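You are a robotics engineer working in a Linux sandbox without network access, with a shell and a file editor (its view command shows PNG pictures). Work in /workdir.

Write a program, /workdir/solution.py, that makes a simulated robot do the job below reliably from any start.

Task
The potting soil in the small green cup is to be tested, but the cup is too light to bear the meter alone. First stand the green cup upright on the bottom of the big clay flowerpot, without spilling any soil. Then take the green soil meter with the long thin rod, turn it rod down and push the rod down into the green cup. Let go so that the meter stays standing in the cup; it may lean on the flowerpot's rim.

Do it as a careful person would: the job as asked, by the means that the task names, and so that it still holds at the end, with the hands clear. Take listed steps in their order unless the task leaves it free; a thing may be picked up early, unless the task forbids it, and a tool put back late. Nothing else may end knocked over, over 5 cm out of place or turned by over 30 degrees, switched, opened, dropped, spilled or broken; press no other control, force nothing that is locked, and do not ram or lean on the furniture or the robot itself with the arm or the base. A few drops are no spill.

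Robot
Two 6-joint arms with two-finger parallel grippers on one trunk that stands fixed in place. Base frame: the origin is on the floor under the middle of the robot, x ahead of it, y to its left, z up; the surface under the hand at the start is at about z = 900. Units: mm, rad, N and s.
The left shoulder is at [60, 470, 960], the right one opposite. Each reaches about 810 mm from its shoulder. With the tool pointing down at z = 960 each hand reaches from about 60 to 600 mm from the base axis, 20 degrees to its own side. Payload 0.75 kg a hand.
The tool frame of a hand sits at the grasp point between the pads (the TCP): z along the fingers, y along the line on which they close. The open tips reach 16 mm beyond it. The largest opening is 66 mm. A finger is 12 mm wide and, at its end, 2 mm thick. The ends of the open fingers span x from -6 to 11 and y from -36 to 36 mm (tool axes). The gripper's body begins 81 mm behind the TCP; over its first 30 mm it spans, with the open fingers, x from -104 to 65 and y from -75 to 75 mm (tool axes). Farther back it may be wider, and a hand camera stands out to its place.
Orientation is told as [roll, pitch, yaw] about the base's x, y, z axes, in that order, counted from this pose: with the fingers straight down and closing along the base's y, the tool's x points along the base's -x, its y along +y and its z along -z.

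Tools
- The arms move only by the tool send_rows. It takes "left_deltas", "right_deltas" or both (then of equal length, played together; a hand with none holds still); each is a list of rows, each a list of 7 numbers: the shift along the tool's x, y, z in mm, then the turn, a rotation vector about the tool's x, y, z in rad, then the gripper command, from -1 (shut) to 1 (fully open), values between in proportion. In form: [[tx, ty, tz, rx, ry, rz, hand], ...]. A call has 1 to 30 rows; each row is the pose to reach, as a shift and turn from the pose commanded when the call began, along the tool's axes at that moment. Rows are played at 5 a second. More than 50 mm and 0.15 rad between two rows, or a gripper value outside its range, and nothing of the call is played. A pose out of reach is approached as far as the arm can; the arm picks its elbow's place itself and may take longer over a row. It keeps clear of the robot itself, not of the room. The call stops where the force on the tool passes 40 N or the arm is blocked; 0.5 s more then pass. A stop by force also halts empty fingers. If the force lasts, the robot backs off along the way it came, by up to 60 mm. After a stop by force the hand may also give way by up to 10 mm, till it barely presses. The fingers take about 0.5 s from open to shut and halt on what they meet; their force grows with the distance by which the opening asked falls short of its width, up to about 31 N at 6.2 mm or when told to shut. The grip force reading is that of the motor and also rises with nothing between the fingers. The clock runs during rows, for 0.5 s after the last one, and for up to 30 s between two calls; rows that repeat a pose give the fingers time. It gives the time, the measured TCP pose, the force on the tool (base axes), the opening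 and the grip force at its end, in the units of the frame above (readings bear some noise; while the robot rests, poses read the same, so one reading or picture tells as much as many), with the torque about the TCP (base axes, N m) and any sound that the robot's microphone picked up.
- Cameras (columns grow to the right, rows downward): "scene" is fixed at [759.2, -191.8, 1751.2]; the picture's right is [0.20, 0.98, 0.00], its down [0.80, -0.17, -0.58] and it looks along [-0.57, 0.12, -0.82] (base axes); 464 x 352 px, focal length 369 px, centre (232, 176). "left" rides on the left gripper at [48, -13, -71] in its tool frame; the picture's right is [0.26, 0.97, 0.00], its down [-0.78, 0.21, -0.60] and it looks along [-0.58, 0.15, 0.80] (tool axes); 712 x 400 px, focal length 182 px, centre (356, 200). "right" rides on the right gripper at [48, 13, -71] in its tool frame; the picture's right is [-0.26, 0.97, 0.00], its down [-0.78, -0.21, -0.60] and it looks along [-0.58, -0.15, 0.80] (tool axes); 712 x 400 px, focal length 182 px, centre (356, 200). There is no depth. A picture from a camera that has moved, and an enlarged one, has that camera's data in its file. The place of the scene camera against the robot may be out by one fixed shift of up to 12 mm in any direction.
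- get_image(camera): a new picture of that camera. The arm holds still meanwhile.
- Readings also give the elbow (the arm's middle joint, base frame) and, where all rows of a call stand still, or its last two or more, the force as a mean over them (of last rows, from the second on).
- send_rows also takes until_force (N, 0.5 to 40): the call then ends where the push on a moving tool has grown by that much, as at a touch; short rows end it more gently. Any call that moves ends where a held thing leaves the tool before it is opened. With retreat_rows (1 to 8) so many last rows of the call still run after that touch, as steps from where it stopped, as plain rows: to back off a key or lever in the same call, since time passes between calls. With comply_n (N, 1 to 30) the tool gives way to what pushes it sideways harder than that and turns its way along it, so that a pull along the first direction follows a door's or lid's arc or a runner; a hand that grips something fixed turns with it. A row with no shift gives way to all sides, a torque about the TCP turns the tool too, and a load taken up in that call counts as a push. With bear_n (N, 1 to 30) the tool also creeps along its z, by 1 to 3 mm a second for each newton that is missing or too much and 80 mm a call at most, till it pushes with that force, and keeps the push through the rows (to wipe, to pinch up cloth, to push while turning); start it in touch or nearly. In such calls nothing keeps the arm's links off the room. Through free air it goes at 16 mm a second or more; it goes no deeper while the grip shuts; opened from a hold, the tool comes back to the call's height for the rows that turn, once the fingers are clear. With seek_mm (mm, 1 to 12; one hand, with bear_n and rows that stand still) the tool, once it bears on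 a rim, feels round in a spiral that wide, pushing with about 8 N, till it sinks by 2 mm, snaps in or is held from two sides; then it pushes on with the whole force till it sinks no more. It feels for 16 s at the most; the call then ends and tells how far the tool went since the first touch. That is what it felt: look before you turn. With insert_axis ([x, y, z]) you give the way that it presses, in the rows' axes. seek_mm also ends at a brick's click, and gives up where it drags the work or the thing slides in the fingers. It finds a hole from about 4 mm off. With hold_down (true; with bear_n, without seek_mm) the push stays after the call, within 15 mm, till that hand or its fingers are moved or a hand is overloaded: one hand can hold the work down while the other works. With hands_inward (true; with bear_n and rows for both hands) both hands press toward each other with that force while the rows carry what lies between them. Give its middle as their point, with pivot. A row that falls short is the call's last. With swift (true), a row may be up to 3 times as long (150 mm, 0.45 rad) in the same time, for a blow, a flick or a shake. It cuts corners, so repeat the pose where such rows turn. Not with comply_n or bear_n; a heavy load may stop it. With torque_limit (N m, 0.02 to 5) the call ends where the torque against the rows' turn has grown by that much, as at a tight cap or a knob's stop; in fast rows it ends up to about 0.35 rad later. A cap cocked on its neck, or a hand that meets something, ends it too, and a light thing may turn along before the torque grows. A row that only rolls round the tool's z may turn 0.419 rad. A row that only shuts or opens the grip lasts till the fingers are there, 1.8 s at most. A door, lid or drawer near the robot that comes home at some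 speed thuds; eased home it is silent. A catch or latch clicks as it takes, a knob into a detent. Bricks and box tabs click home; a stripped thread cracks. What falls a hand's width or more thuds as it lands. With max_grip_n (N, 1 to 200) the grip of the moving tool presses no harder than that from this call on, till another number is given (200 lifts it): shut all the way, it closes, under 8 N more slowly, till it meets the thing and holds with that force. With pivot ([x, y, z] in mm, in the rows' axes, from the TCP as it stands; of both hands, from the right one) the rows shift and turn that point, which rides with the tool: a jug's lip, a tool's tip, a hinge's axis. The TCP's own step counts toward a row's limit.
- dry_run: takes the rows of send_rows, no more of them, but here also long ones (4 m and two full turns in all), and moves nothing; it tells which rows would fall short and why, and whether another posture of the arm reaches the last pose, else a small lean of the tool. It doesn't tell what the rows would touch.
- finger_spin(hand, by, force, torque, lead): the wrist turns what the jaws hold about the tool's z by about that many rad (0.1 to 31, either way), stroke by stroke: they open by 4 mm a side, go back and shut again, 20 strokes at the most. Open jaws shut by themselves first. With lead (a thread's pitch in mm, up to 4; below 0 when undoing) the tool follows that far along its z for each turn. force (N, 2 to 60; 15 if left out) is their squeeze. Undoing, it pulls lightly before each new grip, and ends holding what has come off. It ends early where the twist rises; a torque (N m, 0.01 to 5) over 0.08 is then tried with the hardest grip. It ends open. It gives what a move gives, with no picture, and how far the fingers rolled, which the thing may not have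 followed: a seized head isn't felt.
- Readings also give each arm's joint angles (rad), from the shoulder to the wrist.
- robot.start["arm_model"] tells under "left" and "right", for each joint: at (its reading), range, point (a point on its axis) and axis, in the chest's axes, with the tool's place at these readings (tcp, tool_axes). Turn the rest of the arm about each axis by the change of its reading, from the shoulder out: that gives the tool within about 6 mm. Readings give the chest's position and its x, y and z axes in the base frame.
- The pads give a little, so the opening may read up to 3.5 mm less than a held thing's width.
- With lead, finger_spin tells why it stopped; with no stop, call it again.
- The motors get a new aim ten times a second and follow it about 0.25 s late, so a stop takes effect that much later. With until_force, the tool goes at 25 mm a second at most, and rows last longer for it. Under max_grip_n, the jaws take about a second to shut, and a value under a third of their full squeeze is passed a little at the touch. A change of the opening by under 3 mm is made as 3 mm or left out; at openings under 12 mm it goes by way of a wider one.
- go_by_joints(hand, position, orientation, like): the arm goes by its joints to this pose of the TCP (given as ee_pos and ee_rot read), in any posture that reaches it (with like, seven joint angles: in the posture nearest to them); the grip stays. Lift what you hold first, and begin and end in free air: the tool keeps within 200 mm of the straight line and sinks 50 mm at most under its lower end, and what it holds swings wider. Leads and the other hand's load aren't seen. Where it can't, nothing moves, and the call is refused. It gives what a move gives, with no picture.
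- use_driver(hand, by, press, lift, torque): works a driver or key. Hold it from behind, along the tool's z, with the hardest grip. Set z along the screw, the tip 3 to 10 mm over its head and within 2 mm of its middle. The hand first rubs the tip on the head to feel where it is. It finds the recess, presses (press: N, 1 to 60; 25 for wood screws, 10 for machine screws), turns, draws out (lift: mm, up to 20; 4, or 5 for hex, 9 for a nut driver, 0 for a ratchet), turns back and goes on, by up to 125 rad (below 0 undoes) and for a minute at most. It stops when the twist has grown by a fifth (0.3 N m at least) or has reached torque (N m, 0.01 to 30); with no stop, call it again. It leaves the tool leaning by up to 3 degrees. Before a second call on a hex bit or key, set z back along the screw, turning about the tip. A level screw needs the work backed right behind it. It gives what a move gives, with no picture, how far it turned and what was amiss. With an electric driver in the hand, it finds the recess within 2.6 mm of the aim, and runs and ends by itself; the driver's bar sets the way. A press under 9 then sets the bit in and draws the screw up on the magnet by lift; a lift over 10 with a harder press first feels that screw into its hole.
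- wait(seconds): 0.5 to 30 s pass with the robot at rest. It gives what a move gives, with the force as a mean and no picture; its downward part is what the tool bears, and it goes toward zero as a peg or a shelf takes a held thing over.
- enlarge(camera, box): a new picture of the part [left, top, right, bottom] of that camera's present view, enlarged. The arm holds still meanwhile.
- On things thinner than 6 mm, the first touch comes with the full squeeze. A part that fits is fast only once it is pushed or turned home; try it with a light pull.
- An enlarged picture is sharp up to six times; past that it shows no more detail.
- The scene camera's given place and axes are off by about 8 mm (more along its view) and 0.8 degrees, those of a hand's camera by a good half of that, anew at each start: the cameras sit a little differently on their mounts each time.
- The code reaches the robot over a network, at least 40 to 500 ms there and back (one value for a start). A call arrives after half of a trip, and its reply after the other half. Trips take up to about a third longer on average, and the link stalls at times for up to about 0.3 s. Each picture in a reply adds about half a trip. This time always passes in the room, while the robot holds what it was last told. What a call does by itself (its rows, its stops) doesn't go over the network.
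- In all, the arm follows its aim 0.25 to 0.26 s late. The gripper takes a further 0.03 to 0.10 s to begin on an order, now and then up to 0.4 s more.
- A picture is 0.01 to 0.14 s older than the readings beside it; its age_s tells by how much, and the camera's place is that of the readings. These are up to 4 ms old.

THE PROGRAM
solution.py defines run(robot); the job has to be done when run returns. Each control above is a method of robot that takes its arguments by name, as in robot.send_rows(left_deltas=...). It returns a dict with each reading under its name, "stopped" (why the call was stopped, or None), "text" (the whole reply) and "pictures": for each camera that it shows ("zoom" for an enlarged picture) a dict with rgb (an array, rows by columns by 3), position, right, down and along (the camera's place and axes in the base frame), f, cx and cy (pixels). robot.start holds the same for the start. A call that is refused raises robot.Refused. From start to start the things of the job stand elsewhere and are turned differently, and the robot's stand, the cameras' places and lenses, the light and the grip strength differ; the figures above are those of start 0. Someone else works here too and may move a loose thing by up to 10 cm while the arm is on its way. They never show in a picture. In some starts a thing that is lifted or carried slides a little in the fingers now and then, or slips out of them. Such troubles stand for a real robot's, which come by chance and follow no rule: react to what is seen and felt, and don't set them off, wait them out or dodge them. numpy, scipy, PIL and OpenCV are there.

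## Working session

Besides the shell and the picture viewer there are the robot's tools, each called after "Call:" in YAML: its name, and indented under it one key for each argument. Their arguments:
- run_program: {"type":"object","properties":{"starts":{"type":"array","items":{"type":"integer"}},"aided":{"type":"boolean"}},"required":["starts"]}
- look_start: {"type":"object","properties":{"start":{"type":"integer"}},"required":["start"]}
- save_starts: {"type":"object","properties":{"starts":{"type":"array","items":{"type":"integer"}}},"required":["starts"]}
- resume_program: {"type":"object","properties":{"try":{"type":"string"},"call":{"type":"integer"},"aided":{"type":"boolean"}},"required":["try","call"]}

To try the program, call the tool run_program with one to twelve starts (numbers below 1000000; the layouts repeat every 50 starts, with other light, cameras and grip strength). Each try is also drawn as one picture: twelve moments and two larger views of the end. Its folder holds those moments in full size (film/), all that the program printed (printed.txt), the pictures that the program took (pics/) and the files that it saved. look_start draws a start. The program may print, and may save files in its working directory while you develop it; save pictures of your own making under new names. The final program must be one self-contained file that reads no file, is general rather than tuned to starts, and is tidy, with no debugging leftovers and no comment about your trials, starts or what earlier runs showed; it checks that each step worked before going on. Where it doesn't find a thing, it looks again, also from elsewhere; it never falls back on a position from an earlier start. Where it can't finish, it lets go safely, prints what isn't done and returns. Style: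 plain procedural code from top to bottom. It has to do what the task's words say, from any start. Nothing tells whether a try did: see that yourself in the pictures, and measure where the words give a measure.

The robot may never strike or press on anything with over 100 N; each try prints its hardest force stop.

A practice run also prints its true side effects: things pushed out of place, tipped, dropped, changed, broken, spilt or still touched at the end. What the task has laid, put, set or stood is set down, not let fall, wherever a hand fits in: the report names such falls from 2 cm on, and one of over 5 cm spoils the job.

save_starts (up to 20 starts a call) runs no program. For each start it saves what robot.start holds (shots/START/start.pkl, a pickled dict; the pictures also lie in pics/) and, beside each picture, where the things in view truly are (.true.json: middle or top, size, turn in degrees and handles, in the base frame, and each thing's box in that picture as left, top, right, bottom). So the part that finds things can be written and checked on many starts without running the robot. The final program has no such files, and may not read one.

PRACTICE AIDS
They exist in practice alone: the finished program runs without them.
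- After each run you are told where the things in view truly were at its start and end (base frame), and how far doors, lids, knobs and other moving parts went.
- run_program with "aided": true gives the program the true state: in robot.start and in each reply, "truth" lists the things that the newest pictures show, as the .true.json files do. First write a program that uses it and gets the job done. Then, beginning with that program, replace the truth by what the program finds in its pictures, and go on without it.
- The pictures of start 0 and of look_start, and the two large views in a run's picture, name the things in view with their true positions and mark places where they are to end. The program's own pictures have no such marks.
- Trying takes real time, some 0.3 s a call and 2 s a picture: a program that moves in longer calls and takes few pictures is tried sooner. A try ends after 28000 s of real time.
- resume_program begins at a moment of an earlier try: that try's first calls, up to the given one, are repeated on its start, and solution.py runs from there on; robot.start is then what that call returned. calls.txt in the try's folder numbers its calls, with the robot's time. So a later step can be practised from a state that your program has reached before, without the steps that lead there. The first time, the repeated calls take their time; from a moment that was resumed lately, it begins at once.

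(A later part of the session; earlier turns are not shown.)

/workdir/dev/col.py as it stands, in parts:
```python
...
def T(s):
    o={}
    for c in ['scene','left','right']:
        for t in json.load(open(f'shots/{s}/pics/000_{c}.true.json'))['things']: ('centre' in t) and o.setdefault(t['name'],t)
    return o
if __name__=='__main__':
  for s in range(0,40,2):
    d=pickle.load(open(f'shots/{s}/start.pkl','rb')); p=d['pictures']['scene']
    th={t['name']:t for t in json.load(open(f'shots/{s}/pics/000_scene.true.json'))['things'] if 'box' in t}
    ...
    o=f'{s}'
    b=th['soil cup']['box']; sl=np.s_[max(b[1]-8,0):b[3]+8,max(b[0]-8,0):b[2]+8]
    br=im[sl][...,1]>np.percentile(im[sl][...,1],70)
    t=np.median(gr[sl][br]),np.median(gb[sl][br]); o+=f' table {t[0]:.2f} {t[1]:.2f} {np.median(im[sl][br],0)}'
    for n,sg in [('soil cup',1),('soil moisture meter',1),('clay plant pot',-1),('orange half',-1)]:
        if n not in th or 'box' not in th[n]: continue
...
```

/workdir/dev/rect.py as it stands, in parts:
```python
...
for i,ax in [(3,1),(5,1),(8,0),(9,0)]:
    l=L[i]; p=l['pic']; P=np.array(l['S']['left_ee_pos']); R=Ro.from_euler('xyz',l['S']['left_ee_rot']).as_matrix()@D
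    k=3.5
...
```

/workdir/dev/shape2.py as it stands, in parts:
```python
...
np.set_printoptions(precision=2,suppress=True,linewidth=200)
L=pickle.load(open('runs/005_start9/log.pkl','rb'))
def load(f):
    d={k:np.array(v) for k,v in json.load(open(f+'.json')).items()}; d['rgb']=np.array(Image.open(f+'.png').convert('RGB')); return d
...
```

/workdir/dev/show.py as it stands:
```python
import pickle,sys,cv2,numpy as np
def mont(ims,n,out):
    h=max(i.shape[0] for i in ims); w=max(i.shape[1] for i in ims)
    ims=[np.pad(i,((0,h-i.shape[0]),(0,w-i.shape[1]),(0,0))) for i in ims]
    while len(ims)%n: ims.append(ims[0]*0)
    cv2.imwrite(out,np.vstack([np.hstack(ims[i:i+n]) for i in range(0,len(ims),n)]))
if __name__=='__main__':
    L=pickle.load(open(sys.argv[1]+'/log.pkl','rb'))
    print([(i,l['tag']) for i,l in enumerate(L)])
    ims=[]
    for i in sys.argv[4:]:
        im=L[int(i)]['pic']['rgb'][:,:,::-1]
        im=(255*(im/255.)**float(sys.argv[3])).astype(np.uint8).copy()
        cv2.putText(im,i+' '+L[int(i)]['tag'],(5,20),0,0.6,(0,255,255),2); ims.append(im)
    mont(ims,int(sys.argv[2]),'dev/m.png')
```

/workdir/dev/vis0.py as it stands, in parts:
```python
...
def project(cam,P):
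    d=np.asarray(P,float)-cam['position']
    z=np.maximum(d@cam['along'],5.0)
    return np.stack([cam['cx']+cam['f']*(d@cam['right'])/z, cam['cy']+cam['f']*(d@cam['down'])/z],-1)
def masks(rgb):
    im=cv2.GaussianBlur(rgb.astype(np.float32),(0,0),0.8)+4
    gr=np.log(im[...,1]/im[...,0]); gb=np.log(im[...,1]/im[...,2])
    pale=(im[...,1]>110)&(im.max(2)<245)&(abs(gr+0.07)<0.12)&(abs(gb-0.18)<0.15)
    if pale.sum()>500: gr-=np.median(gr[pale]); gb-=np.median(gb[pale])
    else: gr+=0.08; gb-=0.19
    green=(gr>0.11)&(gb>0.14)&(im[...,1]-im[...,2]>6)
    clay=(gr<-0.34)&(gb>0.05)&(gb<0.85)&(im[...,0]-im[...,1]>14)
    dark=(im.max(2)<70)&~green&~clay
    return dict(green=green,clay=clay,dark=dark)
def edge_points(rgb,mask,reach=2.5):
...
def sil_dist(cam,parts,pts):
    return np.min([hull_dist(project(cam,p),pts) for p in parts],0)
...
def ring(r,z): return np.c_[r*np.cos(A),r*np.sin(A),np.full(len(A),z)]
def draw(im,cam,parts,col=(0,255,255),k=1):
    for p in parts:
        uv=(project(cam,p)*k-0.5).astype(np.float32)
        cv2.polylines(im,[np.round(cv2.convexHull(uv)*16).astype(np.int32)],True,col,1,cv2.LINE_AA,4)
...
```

View /workdir/dev/m.png

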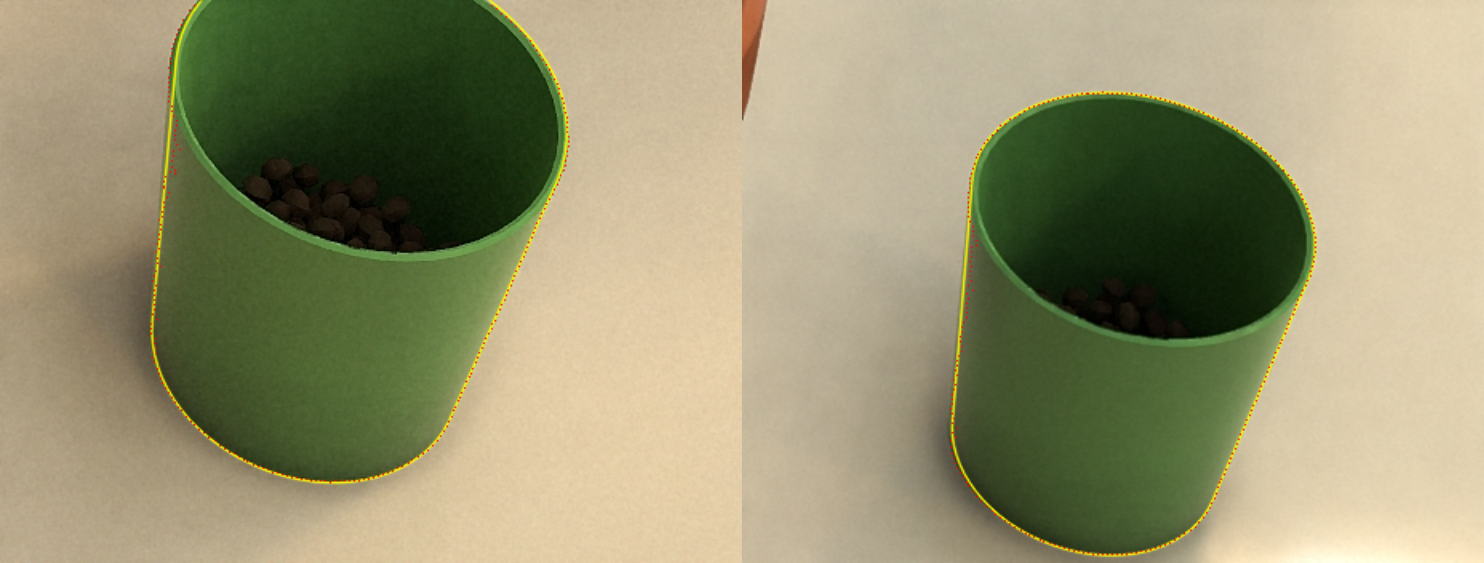

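```bash
cd /workdir; sed -i 's/green=(gr>0.11)&(gb>0.14)&(im\[...,1\]-im\[...,2\]>6)/green=(gr>0.05)\&(gb>0.08)\&(gr+0.5*gb>0.2)\&(im[...,1]-im[...,2]>6)/' dev/vis0.py; cat > dev/err.py <<'E'
import sys,pickle,json; sys.path.insert(0,'dev')
from vis0 import *
from col import T
from show import mont
np.set_printoptions(precision=1,suppress=True,linewidth=200)
POT=[np.vstack([ring(48.5,0),ring(50,2),ring(69.5,106.7)]),np.vstack([ring(74,106.7),ring(76,109.7),ring(77.5,137.4),ring(77,140)])]
def CUP(s): return [np.vstack([ring(s[0],0),ring(s[1],s[2])])]
def moved(cam,x,about):
    R=Ro.from_rotvec(np.radians(x[3:6])); c=dict(cam)
    c['position']=about+x[:3]+R.apply(cam['position']-about)
    for k in('right','down','along'): c[k]=R.apply(cam[k])
    return c
def pick(cam,m,parts):
    im=np.zeros(m.shape,np.uint8)
    for p in parts: cv2.fillConvexPoly(im,cv2.convexHull(np.clip(project(cam,p),-3000,3000).astype(np.int32)),1)
    n,l=cv2.connectedComponents(m.astype(np.uint8))
    c=np.bincount(l[im>0],minlength=n); c[0]=0
    if c.max()<150: return None
    return l==c.argmax()
def pts(cam,M,col,parts):
    m=pick(cam,M[col],parts)
    if m is None: return np.zeros((0,2))
    p,n,out=edge_points(cam['rgb'],m)
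    return p[out.max(1)>80]
def fit(cam,about,pot,cup,free=False):
    M=masks(cam['rgb']); pot=np.r_[pot[:2],900]; cup=np.r_[cup[:2],900]
    a=pts(cam,M,'clay',[p+pot for p in POT]); b=pts(cam,M,'green',[p+cup for p in CUP([33,39,85])])
    def res(x):
        c=moved(cam,x,about); s=x[6:9] if free else [33,39,85]
        return np.r_[sil_dist(c,[p+pot for p in POT],a),sil_dist(c,[p+cup for p in CUP(s)],b),x[:3]/20,x[3:6]/5,(x[6:]-[33,39,85])/10]
    x=np.r_[np.zeros(6),33,39,85]
    for fs,lo in((10,'soft_l1'),(2,'cauchy'),(.6,'cauchy')):
        r=least_squares(res,x,loss=lo,f_scale=fs); x=r.x
    return x,len(a),len(b),np.percentile(abs(r.fun),[50,80])
if __name__=='__main__':
    L=pickle.load(open('runs/005_start9/log.pkl','rb'))
    for i in (4,10,11,12,13,14,15):
        print(L[i]['tag'],*fit(L[i]['pic'],np.array(L[i]['S']['left_ee_pos']),[382,111],[423,276],True))
    X=[]
    for s in range(24):
        d=pickle.load(open(f'shots/{s}/start.pkl','rb')); t=T(s)
        o=fit(d['pictures']['left'],np.array(d['left_ee_pos']),t['clay plant pot']['centre'],t['soil cup']['centre'],True); print(s,*o); X.append(o[0])
    print(np.median(X,0),np.std(X,0))
E
python3 dev/err.py
```

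```text
open [-5.6  9.  -8.5 -1.4  2.1  2.4 33.9 41.1 77.6] 303 307 [0.2 0.7]
v-40,0 [ 2.6  8.5  2.9 -0.6  3.7 -0.9 28.5 39.5 84.5] 417 242 [0.2 0.5]
v-40,-20 [-0.4  7.7  0.2 -0.1  2.9 -0.4 32.3 39.2 87.8] 479 302 [0.2 0.6]
v-40,-40 [ 1.4  9.  -3.   0.3  2.9 -0.1 31.9 39.4 87.5] 490 303 [0.3 1. ]
v-40,-20 [ 0.7  6.5  0.3 -1.   2.9 -0.5 32.6 38.8 87.5] 324 241 [0.2 0.5]
v40,0 [  1.3   4.9  -0.3  -3.9   2.4   0.9  25.1  35.9 101.4] 0 219 [0.1 0.3]
v-120,0 [ 3.   2.6  5.6 -0.4  1.9  0.  34.5 39.7 86.7] 178 222 [0.2 0.4]
0 [ 4.7  0.8  6.9  2.4 -3.3  0.2 33.  40.8 85.6] 165 138 [0.1 0.2]
1 [ 1.  -3.5  2.   0.1  1.2 -0.2 33.  38.8 90.5] 313 283 [0.1 0.3]
2 [ 11.1   8.5 -12.8  -1.6   0.2   1.2  31.   37.9  89.6] 385 168 [0.2 0.4]
3 [18.2  8.3 -4.6  2.1 -1.6  0.9 32.  37.8 88.1] 277 144 [0.2 0.4]
4 [ 0.3 -4.8  2.8 -0.7 -1.9  0.6 32.1 38.5 88.5] 267 166 [0.1 0.2]
5 [ 6.   4.9 -1.2  2.   0.9 -1.3 33.4 38.8 84.9] 426 185 [0.2 0.5]
6 [ 4.3  3.4  5.   3.5  0.1 -0.3 33.  40.4 81.6] 278 242 [0.1 0.3]
7 [ 15.2   3.6 -11.1   4.8  -1.3  -0.9  33.   40.   85.2] 179 226 [0.1 0.2]
8 [ 3.  -4.8  4.8  2.7  0.1  0.2 32.9 38.8 86.3] 209 187 [0.1 0.2]
9 [ 3.5 -1.3  4.9 -0.5  3.5 -0.9 31.2 37.2 95.6] 230 203 [0.2 0.3]
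10 [ 2.2  0.1  4.4  2.7 -0.7 -1.6 32.9 38.7 88.2] 261 226 [0.1 0.4]
11 [-3.5 -6.4  2.9 -1.4 -1.2  6.4 30.3 38.7 91.3] 183 191 [0.1 0.3]
12 [ 4.6  3.7 -0.2 -1.2  2.5  0.2 33.  39.5 85.1] 0 278 [0.1 0.2]
13 [-3.5 -4.1  4.7 -0.8 -0.2  2.  32.1 38.4 88.1] 314 125 [0.2 0.5]
14 [11.7  9.1 -7.1  4.3 -0.8 -2.1 32.4 38.4 87. ] 211 173 [0.1 0.2]
15 [-0.4 10.8 -0.5 -1.   1.5  0.1 33.  39.9 82.3] 0 227 [0.2 0.5]
16 [-2.7  0.9 -3.4 -2.   4.1  1.2 33.2 38.8 85.9] 271 191 [0.1 0.3]
17 [-3.  -6.2  7.4 -0.8 -0.8  0.4 33.  39.3 88.3] 303 263 [0.1 0.3]
18 [-0.4  3.  -3.5 -0.2  1.7 -1.  33.  40.6 83.5] 211 283 [0.1 0.2]
19 [  6.3 -11.2  -1.6  -0.4   1.1   0.7  32.8  38.9  91.6] 207 242 [0.2 0.4]
20 [ 3.4 -6.5 10.   4.3 -6.7 -2.9 35.  41.  83.7] 178 198 [0.1 0.3]
21 [ 2.2  3.2  3.5  0.9  1.5 -2.  30.6 39.2 87.4] 205 227 [0.1 0.2]
22 [ 3.2  0.6 -2.3 -0.9 -0.3  0.3 33.1 38.6 86.4] 243 150 [0.2 0.3]
23 [-0.7 -1.9 12.9  0.  -2.3  1.3 30.6 37.9 93.2] 195 152 [0.1 0.3]
[ 3.1  0.7  2.4 -0.1 -0.   0.2 32.9 38.8 87.2] [5.6 5.6 6.1 2.1 2.2 1.8 1.1 1.  3.3]
```

```bash
cd /workdir; cat > dev/fing.py <<'E'
import sys,pickle,json; sys.path.insert(0,'dev')
from vis0 import *
from err import moved
from show import mont
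from scipy.sparse import lil_matrix
np.set_printoptions(precision=2,suppress=True,linewidth=200)
D=np.diag([-1.,1,-1])
def toolcam(d,h):
    R=Ro.from_euler('xyz',d[h+'_ee_rot']).as_matrix()@D; p=d['pictures'][h]; c=dict(p)
    c['position']=R.T@(p['position']-d[h+'_ee_pos'])
    for k in('right','down','along'): c[k]=R.T@p[k]
    return c
cams={h:[toolcam(pickle.load(open(f'shots/{s}/start.pkl','rb')),h) for s in range(40)] for h in('left','right')}
for h in cams:
    for k in('position','right','down','along'):
        m=np.mean([c[k] for c in cams[h]],0); print(h,k,np.round(m,4).tolist(),np.std([c[k] for c in cams[h]],0))
        for c in cams[h]: c[k]=m
C=cams['left']+cams['right']
def fingers(s,w=66):
    f=np.array([[s[0],0,16],[s[1],0,16],[s[0],s[2],16],[s[1],s[2],16],[s[3],s[4],-30],[s[5],s[4],-30],[s[6],s[7],-30],[s[8],s[7],-30]])+[0,w/2,0]
    return [f,f*[1,-1,1]]
s0=np.array([-3,8,1.5,-20,4.5,20,-20,20,20.])
def darkpts(c):
    im=cv2.GaussianBlur(c['rgb'].astype('f4'),(0,0),.7)
    m=(im.max(2)<72)&(im.max(2)-im.min(2)<20)
    m=cv2.morphologyEx(m.astype('u1'),cv2.MORPH_OPEN,np.ones((3,3)))
    n,l=cv2.connectedComponents(m)
    k=np.zeros_like(m)
    for q in project(c,[[0,42,-8],[0,-42,-8],[15,50,-35],[15,-50,-35]]).astype(int):
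        w=l[max(q[1]-12,0):q[1]+12,max(q[0]-12,0):q[0]+12]; b=np.bincount(w.ravel()); b[0]=0
        if b.max()>0: k|=(l==b.argmax())
    p,nn,out=edge_points(c['rgb'],k)
    return p[out.max(1)>85]
def near(c,p):
    t=project(c,[[2,33,16],[2,-33,16]]); b=project(c,[[18,53,-18],[18,-53,-18]])
    return p[np.any([np.linalg.norm(p-t[i],axis=1)<min(np.linalg.norm(t[i]-b[i]),np.linalg.norm(t[i]-project(c,[-16,37*(1-2*i),-22]))) for i in(0,1)],0)]
P=[darkpts(c) for c in C]
X=np.zeros((80,6)); s=s0.copy()
def res1(c,x,s,p): return np.r_[sil_dist(moved(c,x,c['position']),fingers(s),p)/2,x[:3]/4,x[3:]/0.4]
for it,(fs,lo) in enumerate([(5,'soft_l1'),(1,'cauchy'),(.5,'cauchy')]):
    Q=[near(moved(c,x,c['position']),p) for c,x,p in zip(C,X,P)]
    for i in range(80): X[i]=least_squares(lambda x:res1(C[i],x,s,Q[i]),X[i],loss=lo,f_scale=fs).x
    Q=[near(moved(c,x,c['position']),p)[::2] for c,x,p in zip(C,X,P)]
    if it==0: continue
    def res(v): return np.concatenate([res1(C[i],v[9+6*i:15+6*i],v[:9],Q[i]) for i in range(80)])
    sp=lil_matrix((sum(len(q)+6 for q in Q),489)); k=0
    for i in range(80): sp[k:k+len(Q[i])+6,:9]=1; sp[k:k+len(Q[i])+6,9+6*i:15+6*i]=1; k+=len(Q[i])+6
    r=least_squares(res,np.r_[s,X.ravel()],jac_sparsity=sp,loss=lo,f_scale=fs,max_nfev=40,x_scale='jac'); s=r.x[:9]; X=r.x[9:].reshape(80,6)
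    print(s,np.percentile(abs(r.fun)*2,[50,90])); print(X[:40].mean(0),X[40:].mean(0),X.std(0))
print(X[[0,1,2,3,7,8,9,40,41]]); pickle.dump(X,open('dev/mount.pkl','wb'))
ims=[]
for i in (2,5,7,8,41,45):
    im=(255*(C[i]['rgb'][:,:,::-1]/255.)**.6).astype('u1'); im=cv2.resize(im,None,fx=2,fy=2); draw(im,moved(C[i],X[i],C[i]['position']),fingers(s),k=2)
    for q in Q[i]: cv2.circle(im,(int(q[0]*2),int(q[1]*2)),1,(0,0,255))
    ims.append(im[200:560,380:1040])
mont(ims,3,'dev/m.png')
E
time python3 dev/fing.py
```

```text
left position [48.0579, -12.7178, -71.2499] [0.17 0.17 0.15]
left right [0.2561, 0.9666, 0.0002] [0. 0. 0.]
left down [-0.7758, 0.2056, -0.5966] [0. 0. 0.]
left along [-0.5767, 0.1527, 0.8026] [0. 0. 0.]
right position [48.0486, 12.7791, -70.7769] [1.19 0.97 0.73]
right right [-0.2559, 0.9667, 0.0001] [0. 0. 0.]
right down [-0.7759, -0.2053, -0.5966] [0. 0. 0.]
right along [-0.5767, -0.1527, 0.8026] [0. 0. 0.]
[ -3.     8.     1.5  -20.     4.5   20.    -5.67  20.    20.  ] [0.38 2.36]
[ 1.38 -1.86  6.59 -0.52 -3.4  -1.09] [ 1.83  1.4   4.62  0.48 -1.99  0.39] [5.75 5.55 7.43 1.66 3.81 2.75]
[ -3.     8.     1.5  -20.     4.5    6.59  -5.67  20.    20.  ] [0.31 2.37]
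[ 1.31 -1.08  6.64 -0.28 -3.14 -0.74] [ 1.73  1.86  5.13  0.61 -2.11  0.62] [6.05 5.27 7.37 1.28 3.61 2.41]
[[ -1.44   3.43   3.77   0.04  -2.23  -0.47]
 [  0.31  -5.31   9.25  -1.25  -2.17  -1.24]
 [ -7.96   6.43  18.21  -0.01  -1.39  -0.05]
 [ -9.72   1.75   9.72   0.45  -1.41   0.03]
 [ -9.13  -3.02  18.24  -1.55  -2.    -1.01]
 [ -0.   -10.72  -2.36  -1.52   0.03  -0.11]
 [ 13.74 -26.21  26.66  -3.22 -25.15 -19.22]
 [  2.12   1.3    4.04  -0.05  -2.69   0.33]
 [-10.69  -0.97  10.21   0.03  -1.19   0.23]]
real	0m14.968s
user	0m15.216s
sys	0m0.790s
```

View /workdir/dev/m.png

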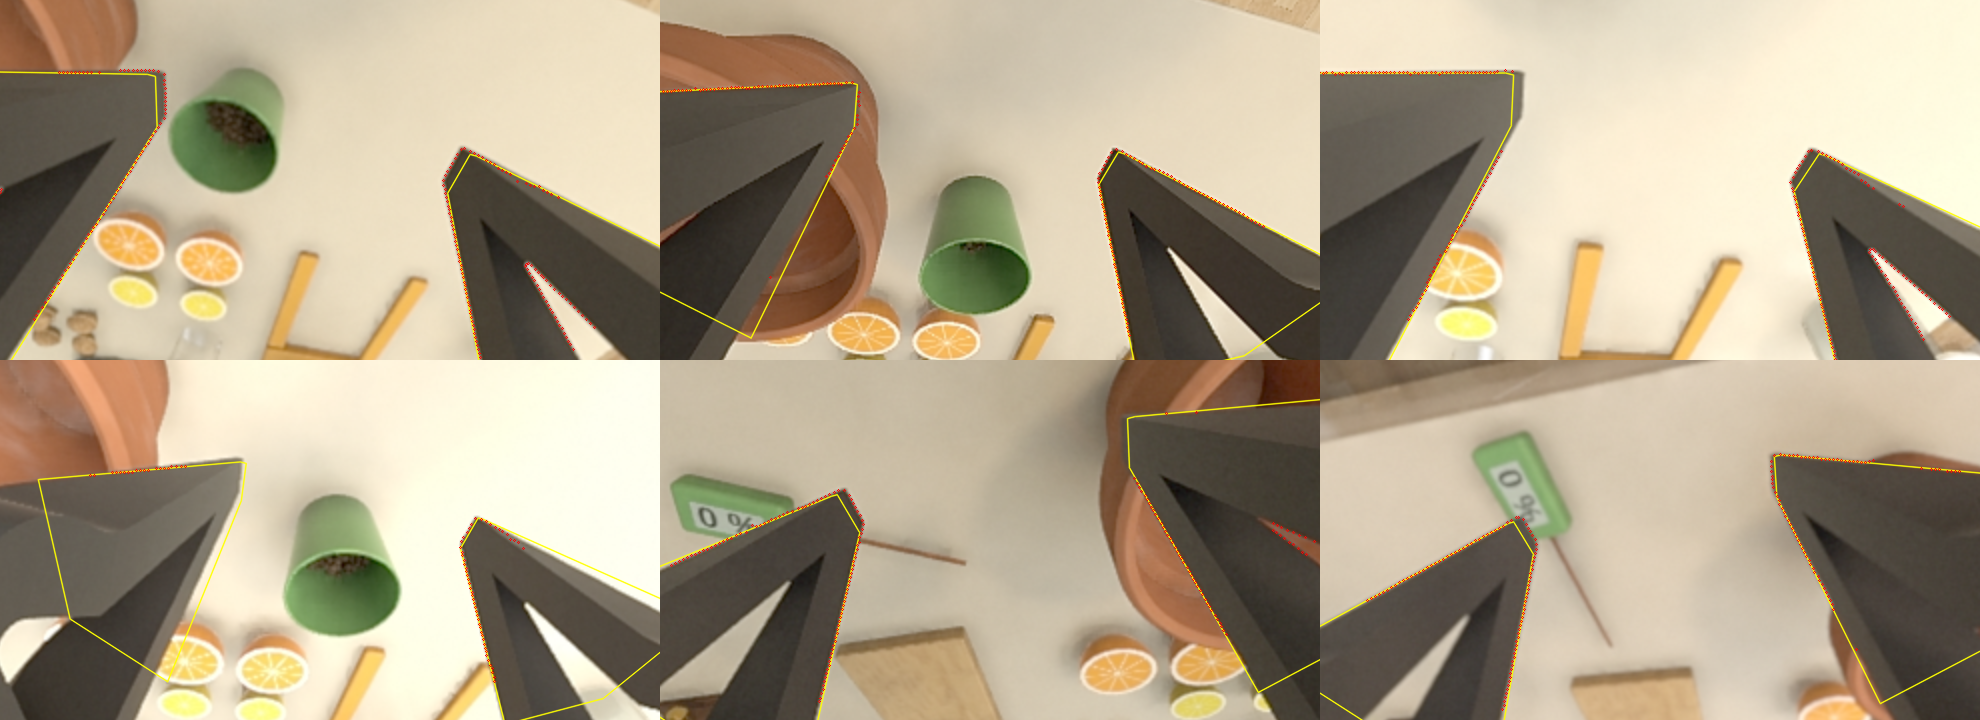

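```bash
cd /workdir; cat > dev/fing2.py <<'E'
exec(open('dev/fing.py').read().split('s0=np')[0].replace("print(h,k","(h,k"))
def fingers(s,w=66):
    f=np.array([[s[0],s[8],16],[s[1],s[8],16],[s[0],s[8]+1.5,16],[s[1],s[8]+1.5,16],[s[2],s[3],-30],[s[4],s[3],-30],[s[5],s[6],-30],[s[7],s[6],-30]])+[0,w/2,0]
    return [f,f*[1,-1,1]]
s=np.array([-3,8,-20,4.5,20,-15,20,20.,0])
def darkpts(c):
    im=cv2.GaussianBlur(c['rgb'].astype('f4'),(0,0),.7)
    lum=np.percentile(im[...,1],85)
    m=(im.max(2)<0.45*lum)&(im.max(2)-im.min(2)<8+0.22*im.max(2))
    m=cv2.morphologyEx(m.astype('u1'),cv2.MORPH_OPEN,np.ones((3,3)))
    n,l=cv2.connectedComponents(m)
    k=np.zeros_like(m)
    for q in project(c,[[0,42,-8],[0,-42,-8],[15,50,-35],[15,-50,-35]]).astype(int):
        w=l[max(q[1]-12,0):q[1]+12,max(q[0]-12,0):q[0]+12]; b=np.bincount(w.ravel()); b[0]=0
        if b.max()>0: k|=(l==b.argmax())
    p,nn,out=edge_points(c['rgb'],k)
    return p[(out.max(1)>0.35*lum)]
def near(c,p):
    t=project(c,[[2,33,16],[2,-33,16]]); b=project(c,[[16,50,-15],[16,-50,-15]])
    return p[np.any([np.linalg.norm(p-t[i],axis=1)<min(np.linalg.norm(t[i]-b[i]),np.linalg.norm(t[i]-project(c,[-16,37*(1-2*i),-22]))) for i in(0,1)],0)]
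P=[darkpts(c) for c in C]
X=np.zeros((80,6))
W0=np.diag(1/np.array([4.5]*3+[.4]*3)**2)
def lin(c,v,p,sc,n):
    f=lambda v: sil_dist(moved(c,v[:6],c['position']),fingers(v[6:]),p)
    r=f(v); J=np.array([(f(v+0.02*np.eye(15)[k])-r)/0.02 for k in range(n)]).T
    w=1/(1+(r/sc)**2)/(0.4**2*max(1,len(p)/25))
    return (J.T*w)@J,(J.T*w)@r,r
for it in range(40):
    sc=max(0.6,10*0.75**it); H=np.zeros((489,489)); g=np.zeros(489); Q=[]; RR=[]
    for i in range(80):
        Q.append(near(moved(C[i],X[i],C[i]['position']),P[i]))
        h,b,r=lin(C[i],np.r_[X[i],s],Q[i],sc,15); ix=np.r_[6*i:6*i+6,480:489]; RR.append(r)
        h[:6,:6]+=W0; b[:6]+=W0@X[i]; H[np.ix_(ix,ix)]+=h; g[ix]+=b
    H[480:,480:]+=np.eye(9)*(3 if it>3 else 1e6)
    d=-np.linalg.solve(H,g); X+=d[:480].reshape(80,6); s+=d[480:]
    if it%8==7: print(s,np.percentile(abs(np.concatenate(RR)),[50,90]),X[:40].mean(0),X[40:].mean(0),X.std(0))
print(np.array([np.mean(abs(r)<1) for r in RR])); print(X[[0,1,2,3,7,8,9,40,41]]); pickle.dump(X,open('dev/mount.pkl','wb'))
ims=[]
for i in [2,9]+list(np.argsort([np.mean(abs(r)<1) for r in RR])[:4]):
    im=(255*(C[i]['rgb'][:,:,::-1]/255.)**.6).astype('u1'); im=cv2.resize(im,None,fx=2,fy=2); draw(im,moved(C[i],X[i],C[i]['position']),fingers(s),k=2)
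    for q in Q[i]: cv2.circle(im,(int(q[0]*2),int(q[1]*2)),1,(0,0,255))
    ims.append(im[200:560,380:1040])
mont(ims,3,'dev/m.png')
E
time python3 dev/fing2.py
```

```text
[ -1.44   8.35 -16.91   4.11  20.   -14.99  20.76  17.93   0.11] [0.12 0.41] [-1.28 -0.25  1.92  0.09 -0.01 -0.28] [ 0.6   0.06 -1.02 -0.11  0.01 -0.01] [3.96 2.49 5.91 0.22 0.21 0.39]
[ -0.81   8.96 -16.57   4.14  20.   -14.99  20.7   18.53   0.01] [0.11 0.41] [-0.81 -0.19  2.11  0.08 -0.   -0.22] [ 1.06  0.12 -0.7  -0.07  0.02  0.02] [3.95 2.42 5.81 0.18 0.19 0.29]
[ -0.69   9.07 -16.45   4.12  20.   -14.99  20.66  18.65  -0.01] [0.11 0.41] [-0.72 -0.18  2.15  0.08 -0.   -0.22] [ 1.15  0.11 -0.66 -0.07  0.02  0.02] [3.95 2.42 5.81 0.18 0.19 0.29]
[ -0.66   9.1  -16.41   4.11  20.   -14.99  20.65  18.68  -0.01] [0.11 0.41] [-0.7  -0.18  2.16  0.08 -0.   -0.22] [ 1.17  0.11 -0.65 -0.07  0.02  0.02] [3.95 2.43 5.81 0.18 0.19 0.29]
[ -0.65   9.11 -16.41   4.11  20.   -14.99  20.64  18.69  -0.01] [0.11 0.41] [-0.69 -0.18  2.16  0.08 -0.   -0.22] [ 1.18  0.11 -0.65 -0.07  0.02  0.02] [3.94 2.43 5.8  0.18 0.19 0.29]
[1.   0.99 0.84 0.87 0.89 1.   1.   0.85 1.   0.94 0.25 0.99 0.99 0.99 0.99 1.   1.   1.   0.98 0.81 0.93 1.   0.99 1.   1.   1.   0.82 0.87 0.99 1.   1.   1.   0.98 0.99 0.97 1.   1.   0.99 1.
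 1.   1.   0.87 1.   0.99 0.97 1.   0.99 0.99 0.98 0.99 1.   0.99 1.   0.98 1.   0.99 1.   0.99 1.   0.99 1.   0.97 1.   0.99 1.   1.   1.   1.   1.   0.98 1.   1.   0.98 1.   1.   0.99 0.98 1.
 1.   0.98]
[[-2.27  3.68 -2.42  0.07  0.02 -0.3 ]
 [ 0.84 -2.6   1.59  0.22 -0.19 -0.13]
 [-7.51  6.09 13.17 -0.04 -0.05 -0.21]
 [-9.03  1.17  5.1   0.37 -0.48 -0.34]
 [-8.44 -1.11 11.17  0.09 -0.28 -0.44]
 [ 0.58 -7.32 -2.75 -0.03  0.04 -0.08]
 [ 2.86  2.21  1.08 -0.02  0.35 -0.11]
 [ 1.12  1.28 -1.97  0.05 -0.22  0.19]
 [-9.89 -1.7   4.97 -0.22 -0.11 -0.22]]
real	0m20.350s
user	0m19.968s
sys	0m0.565s
```

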